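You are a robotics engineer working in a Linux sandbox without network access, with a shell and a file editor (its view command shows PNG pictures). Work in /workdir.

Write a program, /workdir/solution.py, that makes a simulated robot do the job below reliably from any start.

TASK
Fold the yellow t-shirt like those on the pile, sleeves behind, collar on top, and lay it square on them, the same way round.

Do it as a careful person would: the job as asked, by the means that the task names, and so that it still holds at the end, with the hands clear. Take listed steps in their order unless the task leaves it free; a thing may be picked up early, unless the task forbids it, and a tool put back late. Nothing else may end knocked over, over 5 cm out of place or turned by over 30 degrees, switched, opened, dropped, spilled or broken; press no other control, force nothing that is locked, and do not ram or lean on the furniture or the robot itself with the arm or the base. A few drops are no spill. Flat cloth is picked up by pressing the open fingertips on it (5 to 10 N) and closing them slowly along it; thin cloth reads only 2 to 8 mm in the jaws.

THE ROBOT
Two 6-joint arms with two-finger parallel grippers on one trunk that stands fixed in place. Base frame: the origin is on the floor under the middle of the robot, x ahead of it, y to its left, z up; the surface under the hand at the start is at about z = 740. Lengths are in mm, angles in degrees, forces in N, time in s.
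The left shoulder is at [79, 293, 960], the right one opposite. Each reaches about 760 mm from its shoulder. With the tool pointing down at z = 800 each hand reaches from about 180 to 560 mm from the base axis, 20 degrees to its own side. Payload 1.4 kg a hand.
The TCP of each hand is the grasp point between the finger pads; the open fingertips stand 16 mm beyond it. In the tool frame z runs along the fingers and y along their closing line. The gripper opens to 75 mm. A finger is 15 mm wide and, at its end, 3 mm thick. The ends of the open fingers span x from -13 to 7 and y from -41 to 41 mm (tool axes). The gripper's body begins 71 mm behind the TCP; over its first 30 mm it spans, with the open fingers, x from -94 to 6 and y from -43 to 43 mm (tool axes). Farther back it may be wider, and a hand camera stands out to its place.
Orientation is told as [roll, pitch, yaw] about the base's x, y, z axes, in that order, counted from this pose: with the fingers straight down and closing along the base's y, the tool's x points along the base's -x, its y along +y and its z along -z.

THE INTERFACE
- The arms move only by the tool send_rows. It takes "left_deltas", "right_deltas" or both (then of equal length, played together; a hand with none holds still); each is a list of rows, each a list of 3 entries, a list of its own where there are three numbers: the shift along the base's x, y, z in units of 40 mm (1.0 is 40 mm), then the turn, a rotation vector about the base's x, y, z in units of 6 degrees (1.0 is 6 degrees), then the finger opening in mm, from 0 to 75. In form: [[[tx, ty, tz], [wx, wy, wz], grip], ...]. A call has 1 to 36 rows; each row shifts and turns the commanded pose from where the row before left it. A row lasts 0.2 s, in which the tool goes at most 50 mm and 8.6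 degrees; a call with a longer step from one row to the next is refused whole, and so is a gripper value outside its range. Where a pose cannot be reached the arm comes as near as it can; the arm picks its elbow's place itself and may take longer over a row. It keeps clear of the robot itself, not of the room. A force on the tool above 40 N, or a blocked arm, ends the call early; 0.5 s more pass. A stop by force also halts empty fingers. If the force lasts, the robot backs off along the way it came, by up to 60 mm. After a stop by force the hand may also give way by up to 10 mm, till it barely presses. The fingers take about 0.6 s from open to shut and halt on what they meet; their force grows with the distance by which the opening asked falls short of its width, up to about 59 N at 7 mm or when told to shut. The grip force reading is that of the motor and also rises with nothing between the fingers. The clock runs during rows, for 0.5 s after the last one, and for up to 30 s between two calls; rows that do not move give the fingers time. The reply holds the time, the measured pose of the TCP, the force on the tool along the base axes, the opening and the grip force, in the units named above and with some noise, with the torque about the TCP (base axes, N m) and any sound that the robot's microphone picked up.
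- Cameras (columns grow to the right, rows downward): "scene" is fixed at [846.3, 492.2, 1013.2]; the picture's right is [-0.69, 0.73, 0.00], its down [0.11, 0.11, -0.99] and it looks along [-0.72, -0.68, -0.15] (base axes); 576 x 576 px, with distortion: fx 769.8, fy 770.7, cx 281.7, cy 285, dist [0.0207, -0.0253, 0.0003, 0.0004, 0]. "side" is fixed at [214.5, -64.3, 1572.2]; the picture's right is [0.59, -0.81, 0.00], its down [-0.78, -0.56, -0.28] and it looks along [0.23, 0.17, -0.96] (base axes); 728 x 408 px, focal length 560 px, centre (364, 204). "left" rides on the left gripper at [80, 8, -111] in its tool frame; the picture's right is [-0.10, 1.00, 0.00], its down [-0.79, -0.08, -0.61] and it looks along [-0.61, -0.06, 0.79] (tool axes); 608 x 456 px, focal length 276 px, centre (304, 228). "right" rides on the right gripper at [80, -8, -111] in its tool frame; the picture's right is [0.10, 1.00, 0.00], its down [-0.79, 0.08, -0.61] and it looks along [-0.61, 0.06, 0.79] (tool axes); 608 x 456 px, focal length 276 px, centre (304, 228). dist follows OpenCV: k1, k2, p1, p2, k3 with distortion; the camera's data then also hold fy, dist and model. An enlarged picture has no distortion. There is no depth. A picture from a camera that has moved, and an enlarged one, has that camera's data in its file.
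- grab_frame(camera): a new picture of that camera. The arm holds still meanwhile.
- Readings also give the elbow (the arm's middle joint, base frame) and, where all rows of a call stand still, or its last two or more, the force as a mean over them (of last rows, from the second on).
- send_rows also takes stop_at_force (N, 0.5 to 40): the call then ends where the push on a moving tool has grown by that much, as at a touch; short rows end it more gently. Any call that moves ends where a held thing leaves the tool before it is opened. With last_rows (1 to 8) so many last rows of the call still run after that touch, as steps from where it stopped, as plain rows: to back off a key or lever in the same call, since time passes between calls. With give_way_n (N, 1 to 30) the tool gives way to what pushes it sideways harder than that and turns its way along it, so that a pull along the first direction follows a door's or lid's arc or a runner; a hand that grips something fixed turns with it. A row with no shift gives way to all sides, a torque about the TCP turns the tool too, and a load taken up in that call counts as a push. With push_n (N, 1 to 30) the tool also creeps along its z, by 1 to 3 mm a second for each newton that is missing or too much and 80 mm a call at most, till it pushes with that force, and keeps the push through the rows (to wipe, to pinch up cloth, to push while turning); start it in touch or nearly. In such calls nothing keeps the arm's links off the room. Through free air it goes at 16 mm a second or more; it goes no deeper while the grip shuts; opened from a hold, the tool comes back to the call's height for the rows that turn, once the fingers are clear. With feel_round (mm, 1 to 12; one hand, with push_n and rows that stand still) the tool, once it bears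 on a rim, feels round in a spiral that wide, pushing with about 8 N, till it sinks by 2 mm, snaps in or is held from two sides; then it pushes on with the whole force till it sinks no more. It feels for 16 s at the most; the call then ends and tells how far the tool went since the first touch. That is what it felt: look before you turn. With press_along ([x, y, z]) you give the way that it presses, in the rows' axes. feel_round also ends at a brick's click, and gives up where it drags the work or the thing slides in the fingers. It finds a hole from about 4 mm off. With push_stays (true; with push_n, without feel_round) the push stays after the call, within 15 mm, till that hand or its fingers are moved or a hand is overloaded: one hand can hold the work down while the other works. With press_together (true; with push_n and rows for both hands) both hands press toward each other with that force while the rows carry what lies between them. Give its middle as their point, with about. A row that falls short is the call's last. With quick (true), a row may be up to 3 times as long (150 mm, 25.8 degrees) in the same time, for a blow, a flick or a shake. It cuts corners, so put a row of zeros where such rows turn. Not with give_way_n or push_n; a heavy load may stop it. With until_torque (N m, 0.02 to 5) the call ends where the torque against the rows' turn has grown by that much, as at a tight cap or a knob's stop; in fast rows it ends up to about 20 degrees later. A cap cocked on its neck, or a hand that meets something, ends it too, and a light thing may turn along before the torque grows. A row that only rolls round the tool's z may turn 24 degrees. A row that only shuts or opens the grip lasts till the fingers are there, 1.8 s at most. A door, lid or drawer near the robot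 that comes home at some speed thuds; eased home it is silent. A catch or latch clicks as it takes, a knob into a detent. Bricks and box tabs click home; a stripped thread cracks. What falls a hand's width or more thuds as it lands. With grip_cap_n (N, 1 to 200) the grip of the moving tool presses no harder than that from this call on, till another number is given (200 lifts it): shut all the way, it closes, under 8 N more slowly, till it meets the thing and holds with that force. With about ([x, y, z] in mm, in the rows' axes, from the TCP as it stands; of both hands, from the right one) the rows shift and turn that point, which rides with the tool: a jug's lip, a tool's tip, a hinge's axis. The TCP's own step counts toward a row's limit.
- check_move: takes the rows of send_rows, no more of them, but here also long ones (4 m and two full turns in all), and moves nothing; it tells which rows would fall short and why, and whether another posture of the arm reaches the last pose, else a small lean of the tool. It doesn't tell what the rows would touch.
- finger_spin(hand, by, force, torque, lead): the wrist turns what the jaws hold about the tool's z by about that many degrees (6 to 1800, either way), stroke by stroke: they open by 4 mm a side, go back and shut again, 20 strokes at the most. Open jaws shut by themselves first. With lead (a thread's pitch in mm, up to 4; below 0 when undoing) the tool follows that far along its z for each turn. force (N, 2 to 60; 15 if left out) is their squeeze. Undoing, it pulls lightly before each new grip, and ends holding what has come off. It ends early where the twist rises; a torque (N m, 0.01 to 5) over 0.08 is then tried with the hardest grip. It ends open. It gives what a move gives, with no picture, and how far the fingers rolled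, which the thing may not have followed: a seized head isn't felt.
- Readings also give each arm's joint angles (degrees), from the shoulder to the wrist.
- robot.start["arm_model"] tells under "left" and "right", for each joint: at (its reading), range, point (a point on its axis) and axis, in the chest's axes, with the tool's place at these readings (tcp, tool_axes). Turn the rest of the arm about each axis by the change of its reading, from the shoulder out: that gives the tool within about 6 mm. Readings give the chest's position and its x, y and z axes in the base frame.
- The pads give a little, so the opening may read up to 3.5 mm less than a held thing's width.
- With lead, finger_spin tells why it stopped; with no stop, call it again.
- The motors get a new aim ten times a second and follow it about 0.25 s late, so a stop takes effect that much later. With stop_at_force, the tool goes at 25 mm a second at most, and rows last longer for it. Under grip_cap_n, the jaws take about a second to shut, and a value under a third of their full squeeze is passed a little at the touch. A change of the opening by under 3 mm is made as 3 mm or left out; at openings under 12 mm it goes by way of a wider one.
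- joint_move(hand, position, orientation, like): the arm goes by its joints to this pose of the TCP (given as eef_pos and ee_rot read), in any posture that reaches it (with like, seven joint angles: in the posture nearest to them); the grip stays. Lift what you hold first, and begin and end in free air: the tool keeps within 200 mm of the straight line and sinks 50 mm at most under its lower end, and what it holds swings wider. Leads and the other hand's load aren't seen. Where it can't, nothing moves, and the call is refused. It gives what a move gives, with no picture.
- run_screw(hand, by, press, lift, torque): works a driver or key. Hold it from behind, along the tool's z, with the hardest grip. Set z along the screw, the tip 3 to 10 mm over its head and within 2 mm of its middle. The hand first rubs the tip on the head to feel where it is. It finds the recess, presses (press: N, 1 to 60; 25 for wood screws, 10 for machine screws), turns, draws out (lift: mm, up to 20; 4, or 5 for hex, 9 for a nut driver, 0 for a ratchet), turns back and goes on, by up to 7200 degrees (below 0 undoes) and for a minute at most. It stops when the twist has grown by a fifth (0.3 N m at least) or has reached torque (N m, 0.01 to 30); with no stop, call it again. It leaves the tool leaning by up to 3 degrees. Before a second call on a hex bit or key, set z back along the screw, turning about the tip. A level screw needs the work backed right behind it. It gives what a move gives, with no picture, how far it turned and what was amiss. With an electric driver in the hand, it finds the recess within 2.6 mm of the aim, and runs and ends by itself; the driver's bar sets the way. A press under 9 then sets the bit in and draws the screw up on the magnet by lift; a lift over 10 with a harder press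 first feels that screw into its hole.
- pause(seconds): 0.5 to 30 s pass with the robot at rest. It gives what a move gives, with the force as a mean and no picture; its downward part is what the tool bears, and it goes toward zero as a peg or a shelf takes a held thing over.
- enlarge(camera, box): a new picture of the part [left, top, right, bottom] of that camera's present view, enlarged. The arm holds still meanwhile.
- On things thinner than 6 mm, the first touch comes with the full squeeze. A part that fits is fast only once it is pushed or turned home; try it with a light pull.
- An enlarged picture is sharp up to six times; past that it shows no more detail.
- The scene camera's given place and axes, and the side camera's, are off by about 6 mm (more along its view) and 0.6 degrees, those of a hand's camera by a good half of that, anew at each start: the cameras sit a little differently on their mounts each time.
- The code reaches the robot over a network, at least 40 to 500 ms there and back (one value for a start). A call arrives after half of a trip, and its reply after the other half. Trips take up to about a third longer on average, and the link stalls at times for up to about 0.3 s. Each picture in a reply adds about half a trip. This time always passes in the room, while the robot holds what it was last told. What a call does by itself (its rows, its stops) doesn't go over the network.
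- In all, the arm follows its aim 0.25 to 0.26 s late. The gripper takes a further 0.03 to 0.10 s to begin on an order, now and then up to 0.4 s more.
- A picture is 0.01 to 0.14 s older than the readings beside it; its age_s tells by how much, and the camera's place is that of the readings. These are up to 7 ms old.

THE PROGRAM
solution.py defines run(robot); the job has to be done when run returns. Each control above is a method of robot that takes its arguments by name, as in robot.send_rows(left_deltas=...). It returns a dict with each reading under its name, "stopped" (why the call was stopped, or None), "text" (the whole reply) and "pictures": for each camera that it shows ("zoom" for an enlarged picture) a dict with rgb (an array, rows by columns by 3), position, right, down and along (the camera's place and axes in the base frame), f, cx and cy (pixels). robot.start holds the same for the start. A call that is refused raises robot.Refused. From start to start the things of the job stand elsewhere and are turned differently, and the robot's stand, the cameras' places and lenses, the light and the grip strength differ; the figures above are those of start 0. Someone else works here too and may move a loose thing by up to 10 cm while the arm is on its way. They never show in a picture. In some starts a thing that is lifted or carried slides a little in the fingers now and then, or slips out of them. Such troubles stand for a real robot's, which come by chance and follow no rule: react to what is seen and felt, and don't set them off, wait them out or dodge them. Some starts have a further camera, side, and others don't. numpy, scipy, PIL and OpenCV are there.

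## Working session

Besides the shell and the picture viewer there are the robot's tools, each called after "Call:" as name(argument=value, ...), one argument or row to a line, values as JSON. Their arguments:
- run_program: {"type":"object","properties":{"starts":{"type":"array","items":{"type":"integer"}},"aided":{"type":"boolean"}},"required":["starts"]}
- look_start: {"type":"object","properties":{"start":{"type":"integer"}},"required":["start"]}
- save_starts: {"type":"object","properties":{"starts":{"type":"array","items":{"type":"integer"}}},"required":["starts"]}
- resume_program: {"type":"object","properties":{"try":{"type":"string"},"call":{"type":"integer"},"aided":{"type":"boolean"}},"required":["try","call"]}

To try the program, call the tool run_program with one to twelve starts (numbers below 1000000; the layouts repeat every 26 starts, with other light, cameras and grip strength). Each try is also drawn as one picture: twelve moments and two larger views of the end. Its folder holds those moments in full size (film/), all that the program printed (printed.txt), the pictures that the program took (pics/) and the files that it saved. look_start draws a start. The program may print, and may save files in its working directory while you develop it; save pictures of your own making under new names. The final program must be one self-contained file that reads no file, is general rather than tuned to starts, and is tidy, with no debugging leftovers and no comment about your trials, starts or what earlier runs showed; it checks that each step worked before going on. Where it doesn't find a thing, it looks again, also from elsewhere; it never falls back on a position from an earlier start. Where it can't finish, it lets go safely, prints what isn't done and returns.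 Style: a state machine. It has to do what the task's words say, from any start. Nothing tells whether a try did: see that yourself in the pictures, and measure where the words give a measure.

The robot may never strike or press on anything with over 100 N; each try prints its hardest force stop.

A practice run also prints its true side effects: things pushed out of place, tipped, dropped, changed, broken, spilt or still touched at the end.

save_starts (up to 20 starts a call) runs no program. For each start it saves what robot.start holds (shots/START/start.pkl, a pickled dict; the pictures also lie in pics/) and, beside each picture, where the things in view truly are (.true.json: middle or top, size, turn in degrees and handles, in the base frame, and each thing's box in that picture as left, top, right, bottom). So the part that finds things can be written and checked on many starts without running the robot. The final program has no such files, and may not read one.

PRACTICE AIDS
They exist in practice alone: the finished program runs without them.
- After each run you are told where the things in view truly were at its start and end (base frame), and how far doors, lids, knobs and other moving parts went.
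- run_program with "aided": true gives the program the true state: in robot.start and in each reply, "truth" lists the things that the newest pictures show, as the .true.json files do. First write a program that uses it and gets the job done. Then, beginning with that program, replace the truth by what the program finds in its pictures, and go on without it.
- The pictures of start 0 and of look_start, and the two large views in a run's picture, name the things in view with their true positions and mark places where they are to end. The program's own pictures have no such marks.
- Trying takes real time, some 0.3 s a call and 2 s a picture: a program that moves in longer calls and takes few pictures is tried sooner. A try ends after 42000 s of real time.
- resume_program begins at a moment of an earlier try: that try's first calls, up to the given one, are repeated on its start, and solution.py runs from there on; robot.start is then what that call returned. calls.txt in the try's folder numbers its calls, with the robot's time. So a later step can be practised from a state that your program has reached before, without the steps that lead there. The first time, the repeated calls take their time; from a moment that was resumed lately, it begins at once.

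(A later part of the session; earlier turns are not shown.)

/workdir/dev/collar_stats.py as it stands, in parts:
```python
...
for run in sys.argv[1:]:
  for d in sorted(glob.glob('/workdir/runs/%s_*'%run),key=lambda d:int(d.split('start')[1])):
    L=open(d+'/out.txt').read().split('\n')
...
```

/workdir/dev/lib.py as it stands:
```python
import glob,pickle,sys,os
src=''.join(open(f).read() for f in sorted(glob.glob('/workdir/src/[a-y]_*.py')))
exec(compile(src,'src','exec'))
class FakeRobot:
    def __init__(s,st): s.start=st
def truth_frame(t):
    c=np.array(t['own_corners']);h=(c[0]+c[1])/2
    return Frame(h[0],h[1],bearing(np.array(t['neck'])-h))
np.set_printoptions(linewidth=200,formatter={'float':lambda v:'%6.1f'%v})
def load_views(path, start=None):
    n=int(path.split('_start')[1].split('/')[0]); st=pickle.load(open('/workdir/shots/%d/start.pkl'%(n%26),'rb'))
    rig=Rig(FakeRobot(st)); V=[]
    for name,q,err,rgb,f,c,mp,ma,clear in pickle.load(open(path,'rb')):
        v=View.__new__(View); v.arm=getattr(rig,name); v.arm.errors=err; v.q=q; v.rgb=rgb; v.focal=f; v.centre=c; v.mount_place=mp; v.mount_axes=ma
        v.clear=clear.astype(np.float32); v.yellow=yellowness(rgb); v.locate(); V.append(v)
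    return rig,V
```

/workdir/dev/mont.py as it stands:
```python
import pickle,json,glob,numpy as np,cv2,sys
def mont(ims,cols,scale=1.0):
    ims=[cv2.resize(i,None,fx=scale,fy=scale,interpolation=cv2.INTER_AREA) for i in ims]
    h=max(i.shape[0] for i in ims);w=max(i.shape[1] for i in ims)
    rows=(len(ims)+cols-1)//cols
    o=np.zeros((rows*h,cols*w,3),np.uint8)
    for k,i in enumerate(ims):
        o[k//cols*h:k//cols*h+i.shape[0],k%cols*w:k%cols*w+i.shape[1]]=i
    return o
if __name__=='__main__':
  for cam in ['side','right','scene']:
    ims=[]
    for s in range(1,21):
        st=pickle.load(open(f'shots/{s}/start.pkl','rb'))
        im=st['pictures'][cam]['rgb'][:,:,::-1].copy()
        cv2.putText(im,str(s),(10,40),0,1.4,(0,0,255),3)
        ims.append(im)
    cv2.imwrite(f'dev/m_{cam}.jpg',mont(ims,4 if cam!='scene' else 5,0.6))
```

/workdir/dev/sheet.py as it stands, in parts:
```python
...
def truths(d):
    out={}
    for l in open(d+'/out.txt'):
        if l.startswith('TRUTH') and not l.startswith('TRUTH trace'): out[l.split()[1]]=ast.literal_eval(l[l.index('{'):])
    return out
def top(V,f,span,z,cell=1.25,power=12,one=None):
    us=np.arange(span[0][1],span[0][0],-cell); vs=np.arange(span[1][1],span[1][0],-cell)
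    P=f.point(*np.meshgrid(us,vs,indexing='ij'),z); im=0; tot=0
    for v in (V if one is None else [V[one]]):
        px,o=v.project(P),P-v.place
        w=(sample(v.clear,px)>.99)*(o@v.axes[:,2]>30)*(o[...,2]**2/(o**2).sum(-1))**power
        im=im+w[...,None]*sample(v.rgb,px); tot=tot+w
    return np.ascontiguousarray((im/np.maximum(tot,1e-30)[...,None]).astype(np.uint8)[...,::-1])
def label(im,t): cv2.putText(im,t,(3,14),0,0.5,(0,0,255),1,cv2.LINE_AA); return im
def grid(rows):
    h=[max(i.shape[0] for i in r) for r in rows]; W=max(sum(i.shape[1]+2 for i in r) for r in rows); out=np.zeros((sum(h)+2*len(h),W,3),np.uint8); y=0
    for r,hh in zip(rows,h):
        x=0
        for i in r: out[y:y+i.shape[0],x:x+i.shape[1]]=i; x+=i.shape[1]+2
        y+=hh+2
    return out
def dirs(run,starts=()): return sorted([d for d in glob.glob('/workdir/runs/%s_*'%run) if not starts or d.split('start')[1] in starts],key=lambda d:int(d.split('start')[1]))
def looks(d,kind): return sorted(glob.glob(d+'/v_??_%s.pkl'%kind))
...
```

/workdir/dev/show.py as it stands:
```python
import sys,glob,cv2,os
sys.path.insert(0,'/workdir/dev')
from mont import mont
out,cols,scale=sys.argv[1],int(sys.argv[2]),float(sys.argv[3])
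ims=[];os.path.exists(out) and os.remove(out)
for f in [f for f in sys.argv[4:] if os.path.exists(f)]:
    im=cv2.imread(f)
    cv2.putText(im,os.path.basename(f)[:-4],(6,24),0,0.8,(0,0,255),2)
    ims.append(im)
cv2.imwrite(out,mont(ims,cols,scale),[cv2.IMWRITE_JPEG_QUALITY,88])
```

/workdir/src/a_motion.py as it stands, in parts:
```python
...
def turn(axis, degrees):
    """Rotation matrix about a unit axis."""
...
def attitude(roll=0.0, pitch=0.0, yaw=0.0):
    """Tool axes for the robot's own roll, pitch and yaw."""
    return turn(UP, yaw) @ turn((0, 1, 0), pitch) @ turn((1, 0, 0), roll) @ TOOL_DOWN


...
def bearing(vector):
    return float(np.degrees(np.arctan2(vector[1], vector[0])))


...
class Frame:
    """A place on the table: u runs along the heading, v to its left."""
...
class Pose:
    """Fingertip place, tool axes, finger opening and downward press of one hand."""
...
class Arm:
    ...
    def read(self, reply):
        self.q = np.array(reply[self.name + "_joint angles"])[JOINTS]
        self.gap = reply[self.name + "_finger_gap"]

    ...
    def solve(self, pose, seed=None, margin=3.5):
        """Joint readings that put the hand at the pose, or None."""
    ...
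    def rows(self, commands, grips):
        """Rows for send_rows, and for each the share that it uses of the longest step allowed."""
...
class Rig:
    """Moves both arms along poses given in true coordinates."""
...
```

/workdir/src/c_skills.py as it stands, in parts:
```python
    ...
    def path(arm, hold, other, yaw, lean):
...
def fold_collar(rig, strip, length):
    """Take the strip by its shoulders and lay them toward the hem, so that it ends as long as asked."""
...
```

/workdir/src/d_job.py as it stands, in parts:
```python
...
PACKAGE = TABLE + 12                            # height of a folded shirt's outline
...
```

```bash
cd /workdir; cat > dev/sum.sh <<'EOF'
#!/bin/bash
cd /workdir; for d in $(ls -d runs/$1_* | sort -t t -k3 -n); do f=$d/out.txt
echo "${d#*start} P$(grep PINCH $f | tr -d "a-zA-Z'(),[]\n" | tr -s ' ') S$(grep STRIP $f | tail -1 | grep -o '] [-0-9.]* L.*like [-0-9.]*') K$(grep PACKAGE $f | tail -1 | grep -o ' L.*') g$(grep SCOOP $f | cut -d' ' -f2 | tr '\n' ' ')$(grep NOTE $f | grep -o '\[.*' | sed 's/\.[0-9]//g') $(grep OVERH $f | tail -1 | sed 's/\.[0-9]//g; s/OVERHANG/O/')"
[ -n "$2" ] && { grep 'REP package' $f | tail -1 | cut -c12-; grep 'REP final' $f | tail -1 | cut -c10-; } | tr -d ',' | sed 's/\[\[/[/g; s/\]\]/]/g'; done
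EOF
chmod +x dev/sum.sh; dev/sum.sh 032 1; python3 dev/sheet.py 032 check_strip:0,check_package:0,check_package:-1,inspect:0
```

```text
2106 P 1.5 2.4 2.4 3.3 2.7 2.7 S] -0.4 L 443 W 174 neck -5 like 2.3 K L 216 W 188 neck 11 like 1.6 g6.6 [-8 0 100 -56] O [-3 -2 -1 21]
 hem [90 31] [83 -26] slv [22 63] [-1 -45] neck [111 8] c [-4 4] top 774
 hem [86 61] [80 -10] slv [23 78] [0 -30] neck [102 19] c [-4 21] top 849 pile [7 6] 0
2138 P 2.2 3.5 2.3 3.1 2.3 2.6 S] 0.6 L 444 W 178 neck 0 like 2.7 K L 214 W 188 neck -16 like -0.9 g5.5 [-2 0 102 -56] O [-5 1 3 25]
 hem [87 46] [86 -36] slv [-25 33] [0 -49] neck [100 -10] c [-13 -3] top 775
 hem [99 91] [94 -1] slv [-9 58] [11 -29] neck [97 21] c [-1 24] top 845 pile [4 8] 1
2176 P 2.5 2.0 2.2 2.8 2.2 2.8 S] 1.3 L 246 W 178 neck 0 like -2.7 K L 236 W 188 neck -10 like 0.7 g4.5 [-4 0 111 -56] O [3 -2 6 24]
 hem [57 32] [52 -34] slv [16 62] [15 -49] neck [118 -8] c [-11 1] top 780
 hem [55 85] [44 -8] slv [17 91] [17 -8] neck [81 13] c [-12 33] top 849 pile [1 -7] 7
2203 P 2.5 4.0 2.9 4.2 3.4 2.7 S] 0.6 L 439 W 176 neck -7 like 1.3 K L 223 W 190 neck 1 like 1.6 g6.7 [-2 40 104 -56] O [1 -4 5 15]
 hem [51 30] [56 -29] slv [19 14] [-4 -58] neck [101 -9] c [-19 -5] top 773
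 hem [41 52] [50 -8] slv [9 30] [-6 -46] neck [80 6] c [-27 8] top 851 pile [-11 0] -2
2212 P 1.9 3.0 2.2 3.8 3.2 2.7 S] 0.2 L 436 W 180 neck 4 like 2.6 K L 219 W 190 neck -7 like 2.3 g4.6 [-10 15 101 -56] O [-5 -2 0 20]
 hem [79 27] [74 -65] slv [28 17] [30 -66] neck [114 -26] c [-3 -17] top 780
 hem [64 62] [53 -43] slv [16 50] [18 -38] neck [63 -5] c [-15 10] top 855 pile [-4 -6] -1
2259 P 2.2 3.5 2.8 3.4 2.8 3.7 S] 0.7 L 443 W 185 neck -3 like 2.4 K L 229 W 194 neck 3 like 1.9 g4.2 [-6 10 108 -58] O [-1 -4 -5 50]
 hem [61 61] [53 -47] slv [4 50] [0 -50] neck [102 10] c [-21 4] top 774
 hem [-63 213] [35 165] slv [6 65] [2 -37] neck [71 27] c [-28 59] top 846 pile [-1 10] 1
2283 P 2.2 3.3 2.2 3.7 3.0 2.6 S] 1.7 L 445 W 182 neck -3 like 2.5 K L 243 W 196 neck 10 like 2.0 g5.5 [2 15 111 -57] O [3 -0 -3 17]
 hem [33 47] [30 -34] slv [3 49] [3 -54] neck [105 9] c [-27 1] top 772
 hem [32 67] [28 -16] slv [4 71] [4 -33] neck [74 29] c [-28 23] top 846 pile [-11 3] -1
2289 P 2.2 2.9 2.4 2.6 3.2 2.7 S] -0.4 L 443 W 182 neck 1 like 2.3 K L 224 W 192 neck -15 like 1.8 g5.0 [-4 0 104 -58] O [-3 2 2 50]
 hem [73 49] [70 -37] slv [-17 35] [6 -48] neck [102 -11] c [-15 -2] top 774
 hem [-2 212] [66 135] slv [14 64] [6 -33] neck [100 -2] c [-9 56] top 843 pile [2 6] 1
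2319 P 1.9 3.4 3.0 3.0 3.0 3.8 S] 0.4 L 439 W 180 neck -11 like 3.0 K L 224 W 188 neck -1 like 2.6 g8.7 [-6 0 105 -52] O [-5 5 0 30]
 hem [76 36] [66 -43] slv [17 41] [10 -65] neck [109 -1] c [-10 -4] top 774
 hem [78 72] [65 -12] slv [23 59] [12 -45] neck [90 12] c [-5 25] top 853 pile [-3 6] 0
2348 P 2.6 2.9 2.9 3.1 3.5 3.7 S] 2.8 L 445 W 180 neck 4 like 2.8 K L 223 W 188 neck -13 like 0.3 g7.9 [-8 0 103 -55] O [-3 3 0 24]
 hem [73 42] [68 -47] slv [3 13] [3 -43] neck [108 -16] c [-8 -6] top 773
 hem [81 78] [81 -22] slv [7 43] [15 -7] neck [90 7] c [-1 21] top 845 pile [5 7] 1
2379 P 2.1 3.4 2.5 2.9 3.2 2.9 S] -0.1 L 441 W 178 neck -5 like 2.7 K L 215 W 180 neck -2 like 0.4 g8.6 [-8 0 98 -52] O [-7 0 1 21]
 hem [68 15] [88 -51] slv [12 7] [28 -70] neck [115 -17] c [0 -16] top 780
 hem [68 46] [78 -30] slv [8 29] [25 -45] neck [92 3] c [-4 11] top 853 pile [1 0] -0
2414 P 0.9 4.3 3.4 2.2 3.4 2.8 3.1 S] 1.8 L 440 W 182 neck -1 like 2.3 K L 222 W 208 neck -13 like -0.4 g6.5 [-16 10 104 -65] O [-3 -2 1 29]
 hem [24 140] [51 -42] slv [10 63] [2 -53] neck [101 -1] c [-22 4] top 783
 hem [50 164] [57 -17] slv [20 84] [9 -37] neck [84 7] c [-12 29] top 854 pile [1 21] 2
```

View /workdir/dev/v.jpg

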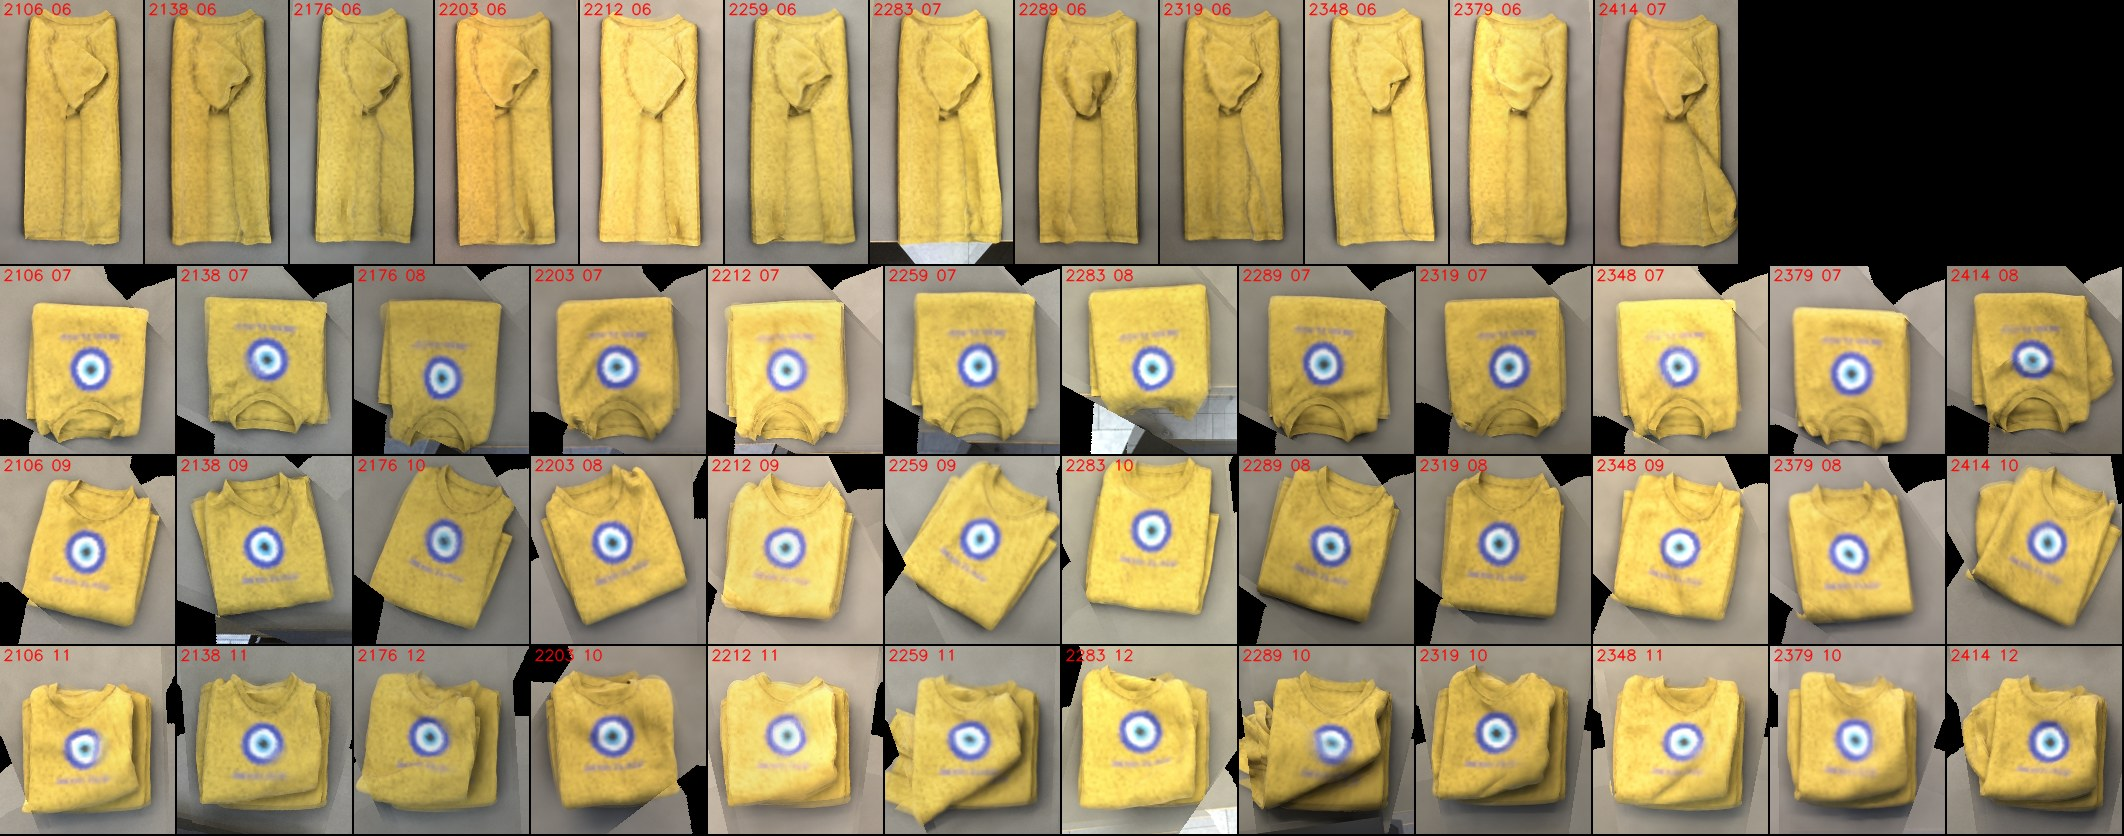

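```bash
cd /workdir && cat > dev/crop.py <<'EOF'
"""crop.py RUN kind:i views(comma) starts... : raw crops round the shirt"""
import sys; sys.path.insert(0,'/workdir/dev')
from sheet import *
kind,i=sys.argv[2].split(':'); rows=[]
for k in map(int,sys.argv[3].split(',')):
    row=[]
    for d in dirs(sys.argv[1],sys.argv[4:]):
        p=looks(d,kind)[int(i)]; rig,V=load_views(p); t=truths(d)[os.path.basename(p)[2:-4]]
        c=np.array(t['centre']); a=bearing(np.array(t['neck'])-c) if kind!='inspect' else t['pile'][1]+90
        row.append(label(top(V,Frame(*c[:2],a),((-150,160),(-145,145)),c[2]+10,1.0,one=k),d.split('start')[1]))
    rows.append(row)
cv2.imwrite('/workdir/dev/v.jpg',grid(rows),[cv2.IMWRITE_JPEG_QUALITY,88])
EOF
python3 dev/crop.py 032 inspect:0 1,2 2106 2203 2212 2319 2348 2379; python3 dev/show.py dev/v2.jpg 6 0.45 $(for s in 2259 2289 2212 2319 2348 2106; do ls runs/032_start$s/s_*scoop.jpg; done); sed -n '/STATE lay_on/,/STATE inspect/p' runs/032_start2319/out.txt | cut -c1-100;  sed -n '/STATE lay_on/,/SCOOP/p' runs/032_start2289/out.txt | cut -c1-100 | tail -6; sed -n '/STATE lay_on/,/SCOOP/p' runs/032_start2259/out.txt | cut -c1-100 | tail -6
```

```text
STATE lay_on call 198 t 266
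  #200 send_ t=271.2 r [387.4 -120.1 846.4] [44.7 2.6 -7.9] g0.0 F[0.2 0.3 1.2]  
  #202 send_ t=272.8 r [384.3 -120.1 800.4] [44.8 3.4 -7.1] g54.7 F[0.0 -1.1 0.5]  
  #203 send_ t=273.9 r [388.2 -119.7 800.2] [45.2 2.2 -7.0] g54.7 F[-0.4 0.3 0.5]  
  #204 send_ t=276.6 r [387.8 -119.2 775.6] [45.3 2.4 -7.5] g54.7 F[0.3 -1.4 2.6]  
  #205 send_ t=277.5 r [387.8 -119.3 775.3] [45.3 2.3 -7.4] g54.3 F[-2.2 -1.7 6.0]  
  #206 send_ t=278.7 r [388.0 -119.4 776.1] [45.6 2.1 -7.1] g54.7 F[-2.1 -0.3 3.4]  
  #207 send_ t=280.8 r [393.6 -83.1 781.8] [46.1 2.0 -6.6] g54.7 F[-2.2 -1.1 1.4]  
  #208 send_ t=282.7 r [391.2 -84.3 780.5] [45.9 2.5 -6.9] g8.7 F[1.6 -0.1 0.3]  
SCOOP 8.7 [393.4 -75.8 763.8]
  #210 send_ t=290.3 r [357.1 -406.2 840.7] [46.6 1.6 -9.8] g8.7 F[-2.3 3.4 0.9]  
  #211 send_ t=292.9 r [346.6 -444.0 902.3] [43.4 -5.6 -9.3] g30.0 F[2.7 -3.5 0.8]  
NOTE shift, pitch, along, held [-6.0 0.0 105.1 -52.9]
STATE inspect call 211 t 293
  #202 send_ t=227.4 r [322.4 -153.0 794.2] [45.4 -3.4 -11.6] g55.0 F[-0.1 -0.1 -2.4]  
  #203 send_ t=229.9 r [318.8 -152.0 771.6] [45.3 -3.0 -11.6] g54.7 F[-0.3 -3.3 7.1]  
  #204 send_ t=231.1 r [329.8 -151.5 775.7] [45.7 -4.5 -11.6] g55.0 F[-1.8 -0.5 0.0]  
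  #205 send_ t=232.9 r [332.9 -117.5 777.4] [46.0 -3.9 -11.4] g55.0 F[-2.3 -1.2 2.0]  
  #206 send_ t=235.2 r [330.0 -118.4 779.3] [45.5 -2.8 -11.7] g5.0 F[1.6 -0.9 0.2]  
SCOOP 5.0 [337.2 -111.5 767.3]
  #221 send_ t=279.7 r [540.5 -263.2 777.0] [46.1 -6.7 -38.6] g55.3 F[-1.0 0.4 1.1]  
  #222 send_ t=280.5 r [540.3 -263.2 776.5] [46.0 -6.6 -38.7] g55.2 F[-0.1 -1.2 4.9]  
  #223 send_ t=281.6 r [541.9 -263.2 778.1] [46.4 -6.7 -39.0] g55.3 F[1.3 -1.6 -0.2]  
  #224 send_ t=283.5 r [562.8 -235.6 786.4] [47.3 -7.5 -38.7] g55.3 F[-3.6 -0.5 1.4]  
  #225 send_ t=285.4 r [559.8 -234.7 784.6] [46.5 -6.6 -38.8] g4.2 F[-0.8 -0.4 1.1]  
SCOOP 4.2 [572.6 -233.7 764.0]
```

View /workdir/dev/v.jpg

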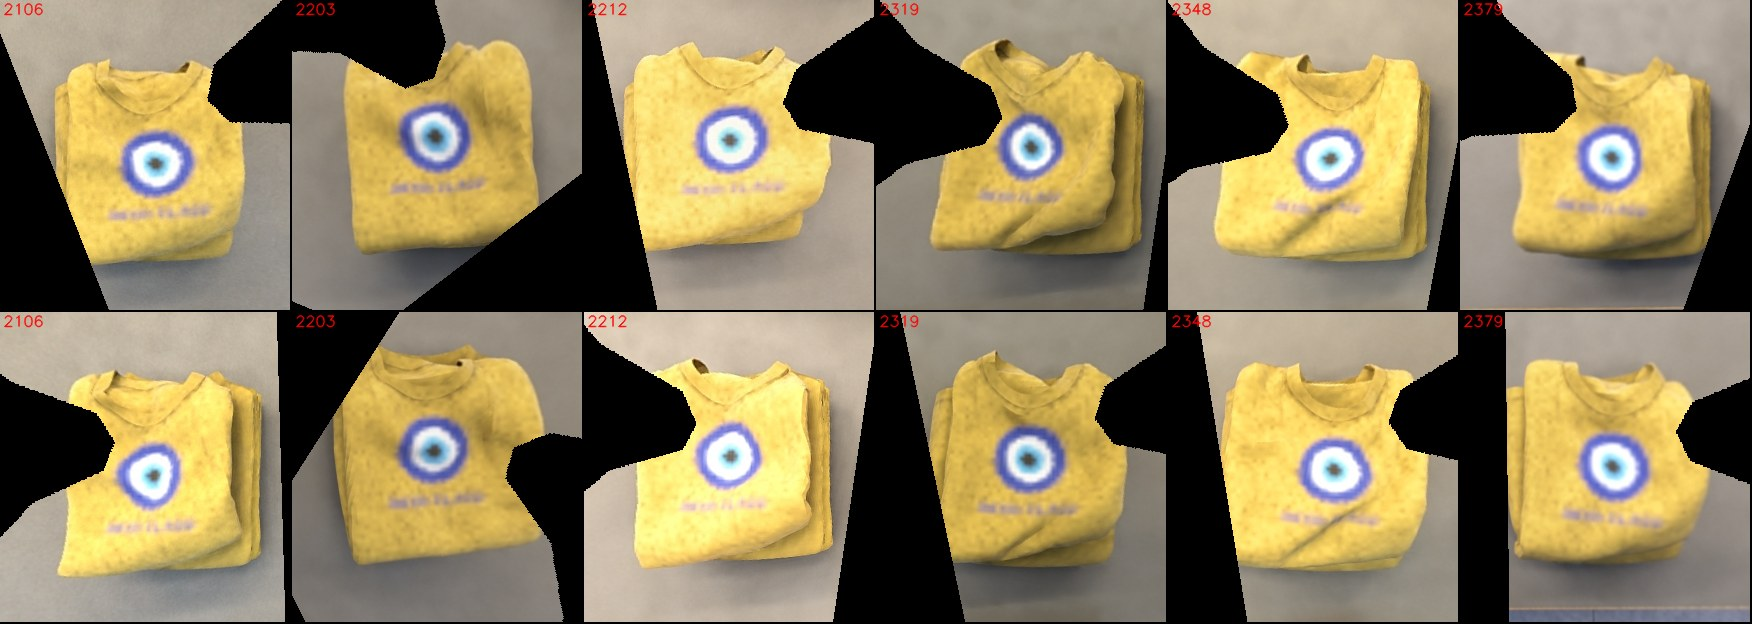

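View /workdir/dev/v2.jpg

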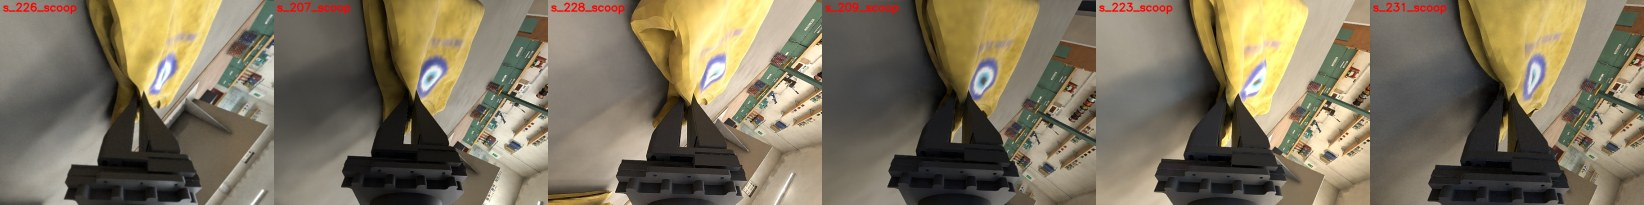

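```bash
cd /workdir && python3 dev/collar_stats.py 032 | tr -d "'," | sed 's/slv [^>]*->/->/'; for d in runs/032*; do echo -n "${d#*start}: "; sed -n '/STATE lay_on/,/SCOOP/p' $d/out.txt | grep '#' | tail -4 | head -3 | awk '{printf "%s %s  ", $7, $NF}' | tr -d ']'; sed -n '/STATE fold_collar/,/STATE check/p' $d/out.txt | grep -c ' check '; done;  sed -n '/STATE fold_collar/,/STATE check/p' runs/032_start2176/out.txt | grep -v TRUTH | tail -12 | head -7 | cut -c1-210; sed -n '/STATE fold_collar/,/STATE check/p' runs/032_start2283/out.txt | tail -8 | cut -c1-190
```

```text
2106 W174 a-0 [2.7 2.7] hem [21 2] neck [441 -3] -> hem [13 1] neck [-13 -5] 5 slv [73 -62] [100 45] 35 L 217 W 186 neck 17 like 0.9
2138 W178 a1 [2.3 2.6] hem [5 -4] neck [429 4] -> hem [3 -4] neck [-12 6] 8 slv [117 -30] [89 47] 39 L 213 W 186 neck -18 like -2.1
2176 W176 a-0 [2.2 2.8] hem [17 0] neck [437 5] -> hem [5 -5] neck [-61 -2] 2 slv [48 -67] [43 40] 40 L 244 W 186 neck -5 like 1.2
2203 W176 a1 [3.4 2.7] hem [23 -8] neck [438 -22] -> hem [23 -8] neck [-24 -2] 2 slv [55 -20] [76 53] 33 L 227 W 190 neck 3 like 2.7
2212 W180 a0 [3.2 2.7] hem [16 -12] neck [435 -13] -> hem [6 -13] neck [-33 -7] 2 slv [56 -48] [50 34] 40 L 224 W 186 neck -13 like 2.6
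2259 W185 a1 [2.8 3.7] hem [11 4] neck [430 1] -> hem [0 -1] neck [-47 -6] 2 slv [56 -43] [55 57] 34 L 233 W 198 neck 7 like 2.8
2283 W182 a2 [3.0 2.6] hem [-1 -7] neck [422 -4] -> hem [-7 -10] neck [-34 -14] -50 slv [22 -53] [16 50] 32 L 190 W 194 neck -10 like -1.5
2289 W182 a-0 [3.2 2.7] hem [14 -5] neck [433 8] -> hem [8 -7] neck [-24 13] 2 slv [95 -36] [76 46] 32 L 228 W 190 neck -13 like 2.8
2319 W180 a0 [3.0 3.8] hem [12 -2] neck [431 -7] -> hem [-2 0] neck [-40 -6] 2 slv [56 -41] [54 63] 34 L 225 W 188 neck -2 like 2.3
2348 W180 a3 [3.5 3.7] hem [15 -8] neck [435 -2] -> hem [15 -12] neck [-24 -4] 2 slv [87 -25] [77 30] 37 L 230 W 190 neck -7 like 2.1
2379 W178 a-0 [3.2 2.9] hem [33 -9] neck [445 -17] -> hem [29 -5] neck [-7 -10] 6 slv [95 -29] [76 44] 40 L 218 W 182 neck 4 like 0.6
2414 W182 a2 [2.8 3.1] hem [20 -34] neck [421 18] -> hem [24 -35] neck [-42 7] 2 slv [51 -51] [53 64] 42 L 230 W 214 neck -17 like 1.9
2106: 780.5 2.8  781.6 1.3  786.0 2.0  0
2138: 777.5 2.1  776.8 -1.2  784.1 -1.2  0
2176: 772.5 6.3  774.5 1.2  778.3 1.3  5
2203: 773.6 4.8  774.1 1.7  773.6 -2.0  1
2212: 774.5 6.0  775.6 1.8  781.6 2.5  0
2259: 776.5 4.9  778.1 -0.2  786.4 1.4  0
2283: 769.3 5.8  769.9 0.4  772.1 -2.0  3
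2289: 771.6 7.1  775.7 0.0  777.4 2.0  0
2319: 775.3 6.0  776.1 3.4  781.8 1.4  0
2348: 767.9 5.7  769.2 2.8  772.1 -2.2  0
2379: 770.0 7.4  771.6 0.8  772.4 -1.2  0
2414: 772.8 6.6  773.8 2.1  779.7 1.8  2
  #146 check left hand would fall short: row 26, 27, 28, 29, 30, 31 (row 26: the arm would meet the other arm; short by 5.0 mm and 0.0 degrees; another posture of the arm reaches the last pose) right hand would
  #147 check left hand would fall short: row 26, 27, 28, 29, 30, 31 (row 26: the arm would meet the other arm; short by 4.0 mm and 0.0 degrees; another posture of the arm reaches the last pose) right hand would
  #148 check left hand would fall short: row 27, 28, 29, 30, 31 (row 27: the arm would meet the other arm; short by 5.0 mm and 0.0 degrees; another posture of the arm reaches the last pose) right hand would fal
  #149 send_ t=179.7 l [280.3 55.2 782.4] [-21.8 -21.4 -68.2] g2.2 F[0.3 5.7 1.5] r [280.0 -58.0 783.2] [20.0 -21.4 69.5] g2.8 F[1.5 -5.9 0.5]  
  #151 send_ t=181.9 l [249.3 63.5 781.9] [-21.5 -17.4 -68.9] g24.4 F[3.0 4.6 -0.4] r [249.8 -63.5 781.9] [19.7 -18.6 70.3] g23.8 F[3.4 -3.9 -1.5]  ['row 6 (row 6: the arm would meet the other arm; short by 3.0
TROUBLE fold_collar Trouble('left hand out of reach, approached as far as the arm can: row 6 (row 6: the arm would meet the other arm; short by 3.0 mm and 0.0 degrees)')
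['fold_collar', 'carry_over', 'carry', 'follow', 'follow']
  #157 check right hand would fall short: row 30, 31 (row 30: the arm would meet the other arm; short by 6.0 mm and 0.0 degrees; another posture of the arm reaches the last pose)
  #158 check right hand would fall short: row 30 (row 30: the arm would meet the other arm; short by 6.0 mm and 0.0 degrees; another posture of the arm reaches the last pose)
  #159 check right hand would fall short: row 30 (row 30: the arm would meet the other arm; short by 4.0 mm and 0.0 degrees; another posture of the arm reaches the last pose)
  #161 send_ t=204.4 l [254.4 50.9 780.5] [-12.8 -21.8 -73.0] g2.6 F[-0.2 0.4 2.0] r [250.2 -80.3 779.9] [15.1 -20.1 73.2] g2.6 F[1.0 -0.3 0.3]  
TRUTH trace {'c': [[238, -63, 746], [235, 16, 747], [268, -66, 747], [259, 38, 752]], 'neck': [256.0, -19.0, 767.0], 'top': 785.0, 'centre': [298.0, -13.0, 754.0], 'size': None, 'pile': [[40
  #163 send_ t=207.9 l [225.3 55.0 837.4] [-11.7 -22.0 -73.2] g23.7 F[-0.4 0.1 -1.8] r [222.4 -85.2 836.6] [13.7 -20.3 73.9] g24.4 F[-0.8 0.8 -1.2]  
TRUTH trace {'c': [[239, -63, 747], [236, 15, 750], [268, -66, 749], [259, 37, 755]], 'neck': [207.0, -30.0, 690.0], 'top': 772.0, 'centre': [296.0, -14.0, 749.0], 'size': None, 'pile': [[40
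STATE check_package call 164 t 208
```

```bash
cd /workdir && python3 - <<'EOF'
import glob,cv2,sys
sys.path.insert(0,'dev')
from mont import mont
ims=[]
for k in (0,1,2):
  for s in (2106,2138,2203,2259,2283,2379):
    f=sorted(glob.glob('runs/032_start%d/s_*fold_collar.jpg'%s))[-3:][k]; im=cv2.imread(f); h=im.shape[0]; im=cv2.resize(im[h//4:],(400,300)); cv2.putText(im,str(s),(5,20),0,.7,(0,0,255),2); ims.append(im)
cv2.imwrite('dev/v.jpg',mont(ims,6,0.8))
EOF
```

```text
(no output)
```

View /workdir/dev/v.jpg

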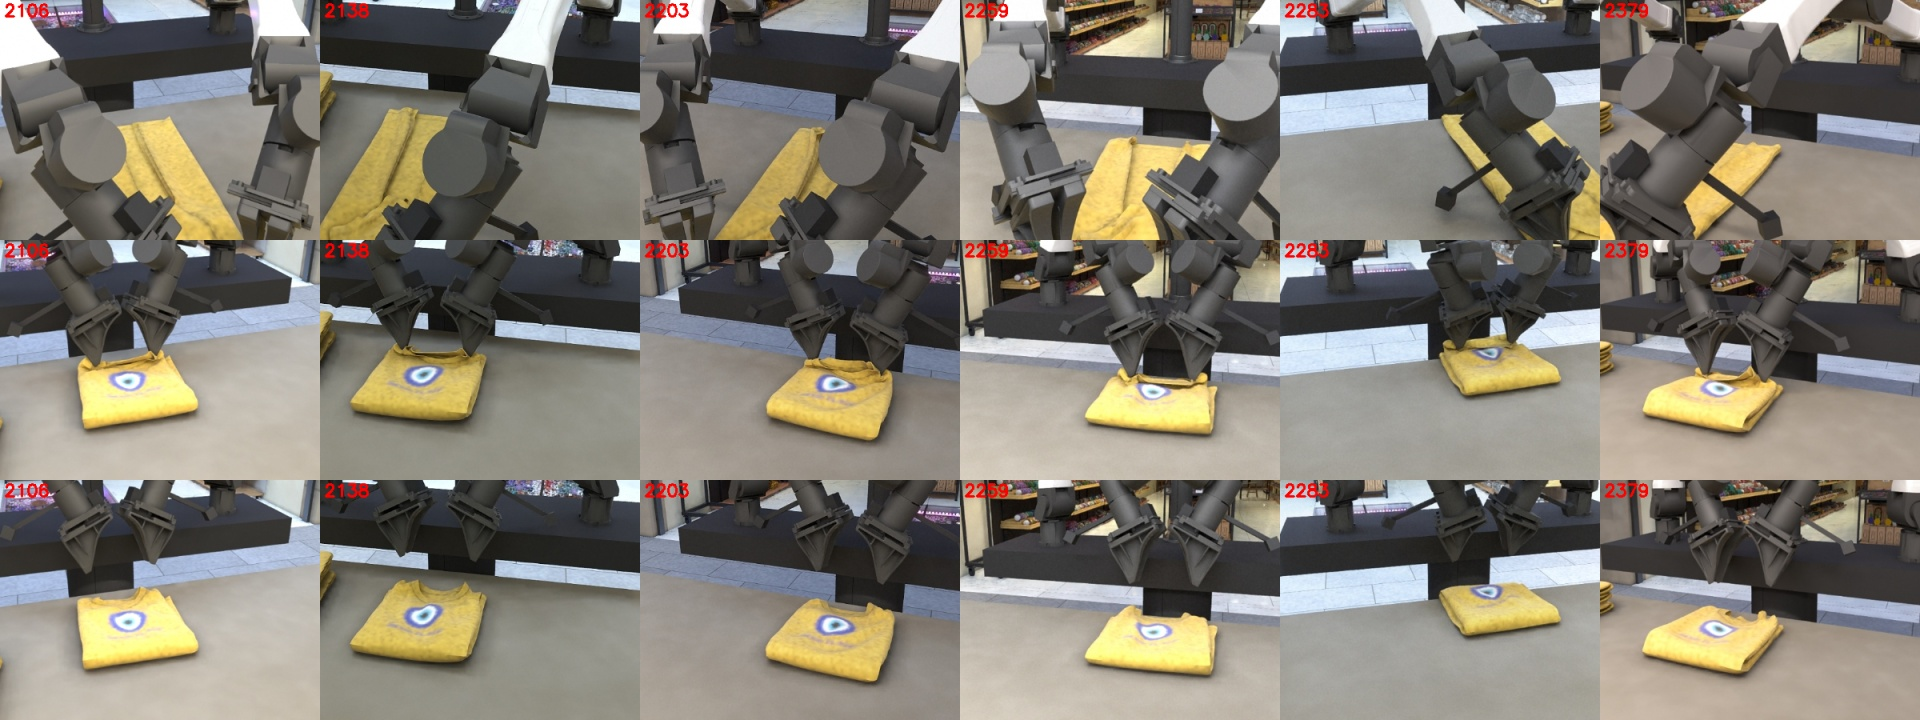

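```bash
cd /workdir && cat > dev/t7.py <<'EOF'
import sys; sys.path.insert(0,'/workdir/dev')
from lib import *
st=pickle.load(open('/workdir/shots/0/start.pkl','rb')); rig=Rig(FakeRobot(st)); a=rig.left; lim=a.limits.copy(); a.limits=a.limits+(-60,60); print(lim.T)
for x in (250,205):
  for yaw in (80,65):
    for lean in (27,35):
      for roll in (8,-6):
        q=a.solve(Pose((x,55,770),turn((0,1,0),-roll)@attitude(0,-lean,-yaw),0),a.zero); print(x,yaw,lean,roll,q)
EOF
python3 dev/t7.py; grep -h ERRORS runs/032_start{2176,2283,2414,2203,2106}/out.txt; grep -v '^  #' runs/032_start2414/out.txt | sed -n '/STATE fold_side/,/draw_in/p' | cut -c1-125 | head -22
```

```text
[[-148.0  -88.0    2.0  -88.0    2.0 -118.0]
 [ 173.0  118.0  175.0   88.0  178.0  118.0]]
250 80 27 8 [  51.8   11.4  147.0   -7.1   83.2  -28.4]
250 80 27 -6 [  44.7   16.7  136.7    7.8   70.9  -30.6]
250 80 35 8 [  48.7   10.3  154.3  -19.9   77.7  -29.9]
250 80 35 -6 [  41.8   14.3  144.1   -3.5   65.6  -30.9]
250 65 27 8 [  54.4   11.1  148.8  -11.0   90.9  -12.6]
250 65 27 -6 [  47.0   15.2  139.0    3.8   77.9  -14.4]
250 65 35 8 [  52.9   10.2  156.9  -26.1   88.2  -13.7]
250 65 35 -6 [  45.4   12.2  147.5   -9.4   75.2  -14.0]
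205 80 27 8 [  60.7    7.0  153.0   -9.2   87.6  -20.6]
205 80 27 -6 [  52.0   11.3  144.6    3.2   73.3  -23.5]
205 80 35 8 [  58.1    5.6  160.7  -23.0   83.2  -22.1]
205 80 35 -6 [  49.2    8.8  152.3   -9.0   69.0  -23.6]
205 65 27 8 [  63.6    7.0  154.0  -11.7   95.7   -4.7]
205 65 27 -6 [  54.5   10.1  146.2    0.4   80.8   -7.3]
205 65 35 8 [  63.2    6.1  162.3  -27.1   94.7   -5.8]
205 65 35 -6 [  53.6    7.0  154.7  -13.1   79.4   -6.8]
ERRORS [-0.1 0.5 0.3 -0.1 -1.2 -2.4 0.1 -0.2 0.2 1.6 -3.8 -2.0 -0.2 3.8 1.8] [-0.2 0.8 -0.9 1.9 -1.6 -0.7 -0.2 0.3 -0.1 -4.9 0.7 -1.7 0.2 -3.8 -1.9]
ERRORS [-0.8 0.3 0.4 -2.6 -2.2 0.4 0.2 0.3 -0.2 -3.4 5.0 -3.1 0.3 1.8 1.2] [-0.5 0.5 0.1 -3.3 -1.8 -2.0 0.3 -0.4 -0.1 5.3 0.7 -5.4 -0.3 -1.8 6.4]
ERRORS [1.2 1.2 1.1 -8.2 1.7 -0.4 0.2 0.0 -0.0 -0.8 1.4 -4.4 -5.6 -1.0 9.3] [-2.5 2.0 -0.2 0.9 -0.9 0.3 -0.4 0.3 0.0 -2.5 0.8 -4.6 5.5 0.9 1.4]
ERRORS [-0.9 1.8 -0.4 3.0 -0.5 2.2 0.3 -0.3 -0.2 -2.1 3.7 -4.1 3.8 5.3 -0.2] [1.6 1.3 -0.8 -2.2 0.5 1.8 -0.4 -0.3 0.1 -3.2 -1.3 -3.8 -3.8 -5.3 -0.2]
ERRORS [0.2 0.8 0.1 1.4 -0.1 1.5 0.1 -0.5 0.0 -0.7 -1.7 -1.8 1.5 1.7 -1.6] [1.1 1.2 -0.2 1.7 3.4 2.8 -0.2 -0.3 0.1 -3.0 0.2 -2.1 -1.5 -1.7 -0.2]
STATE fold_side call 54 t 53
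FIT [287.0 16.2] -0.8 share 0.20
PINCH [('left', 0.9)]
FIT [271.2 21.8] -1.4 share 0.18
PINCH [('right', 4.3)]
STATE check_side call 79 t 92
TRUTH 04_check_side {'c': [[306, -133, 742], [264, 182, 742], [611, 271, 742], [596, 76, 757]], 'neck': [696.0, 18.0, 742.0],
FIT [274.6 14.9] -1.3 share 0.59
PINCH [('left', 3.4)]
STATE check_side call 101 t 120
TRUTH 05_check_side {'c': [[309, -99, 742], [264, 183, 742], [611, 270, 742], [583, 73, 755]], 'neck': [695.0, 17.0, 742.0], 
FIT [273.7 15.0] -1.4 share 0.54
STATE fold_side call 109 t 126
FIT [268.2 22.1] -2.2 share 0.37
PINCH [('right', 2.2)]
FIT [259.1 23.8] -2.5 share 0.20
PINCH [('left', 3.4)]
STATE check_side call 132 t 159
TRUTH 06_check_side {'c': [[310, -106, 742], [267, 46, 758], [579, -45, 764], [578, 82, 752]], 'neck': [691.0, 28.0, 742.0], 
FIT [269.1 14.9] 2.8 share 0.21
STRIP [492.7 5.8] 0.9 L 436 W 180 neck -3 like 2.7 [[-93, -107, -101, -85, -87, -87, -87, -87, -87], [101, 99, 97, 95, 93, 91
STATE draw_in call 140 t 165
```

```bash
cd /workdir && cat > dev/widths.py <<'EOF'
import sys,glob,ast,re,numpy as np
A=[]
for d in sorted(glob.glob('/workdir/runs/%s_*'%sys.argv[1])):
    L=open(d+'/out.txt').read().split('\n'); S=[l for l in L if l.startswith('STRIP')]
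    if len(S)<2: continue
    s=S[1]; a=np.array(ast.literal_eval(s[s.index('[['):])); p=[l for l in L if l.startswith('PILE')][0]
    print(d.split('start')[1],*a[0],'|',*a[1],re.search('L.* W \d+',p).group()); A.append(a)
print(np.median([a for a in A if a.shape[1]==9],0))
EOF
python3 dev/widths.py 032 2>/dev/null
```

```text
2106 -89 -89 -91 -89 -87 -85 -85 -83 -79 | 87 89 89 89 87 87 87 85 81 LE [447.3 -319.0] -9.3 L 216 W 178
2138 -93 -91 -93 -91 -89 -85 -87 -87 -85 | 91 89 91 91 89 89 89 87 83 LE [316.9 -299.9] 10.0 L 212 W 180
2176 -85 -91 -93 -91 -89 -87 -83 -81 -77 | 91 91 89 89 87 87 85 81 79 LE [429.7 -306.0] -15.9 L 212 W 176
2203 -91 -89 -89 -87 -87 -87 -89 -87 -87 | 87 87 87 87 89 91 89 89 87 LE [501.6 -576.5] 17.8 L 220 W 178
2212 -95 -93 -93 -91 -91 -87 -87 -89 -87 | 97 95 91 89 89 89 89 89 85 LE [544.3 -352.8] -2.0 L 211 W 182
2259 -97 -95 -95 -95 -91 -89 -89 -87 -83 | 93 93 93 93 93 93 89 87 83 LE [503.2 -497.6] -29.4 L 214 W 180
2283 -95 -97 -95 -91 -91 -89 -89 -85 -83 | 97 95 95 93 93 91 87 85 81 LE [415.6 -559.8] -5.0 L 219 W 184
2289 -93 -91 -91 -91 -91 -89 -89 -89 -87 | 89 91 93 93 91 91 89 85 79 LE [294.1 -374.8] -10.4 L 214 W 182
2319 -93 -93 -91 -91 -89 -89 -89 -89 -89 | 91 91 91 91 91 91 89 87 83 LE [368.8 -352.0] -6.6 L 214 W 182
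2348 -91 -91 -91 -91 -91 -89 -87 -87 -87 | 91 91 91 91 89 89 89 87 81 LE [360.1 -406.3] -13.7 L 215 W 182
2379 -87 -91 -89 -87 -87 -87 -89 -89 -89 | 87 87 89 91 91 89 89 85 79 LE [369.1 -384.2] 0.9 L 213 W 182
2414 -95 -109 -105 -87 -87 -87 -89 -89 -89 | 105 103 101 97 95 91 89 83 77 LE [473.7 -490.3] -19.1 L 214 W 182
[[-93. -91. -92. -91. -89. -87. -89. -87. -87.]
 [ 91.  91.  91.  91.  90.  90.  89.  86.  81.]]
```

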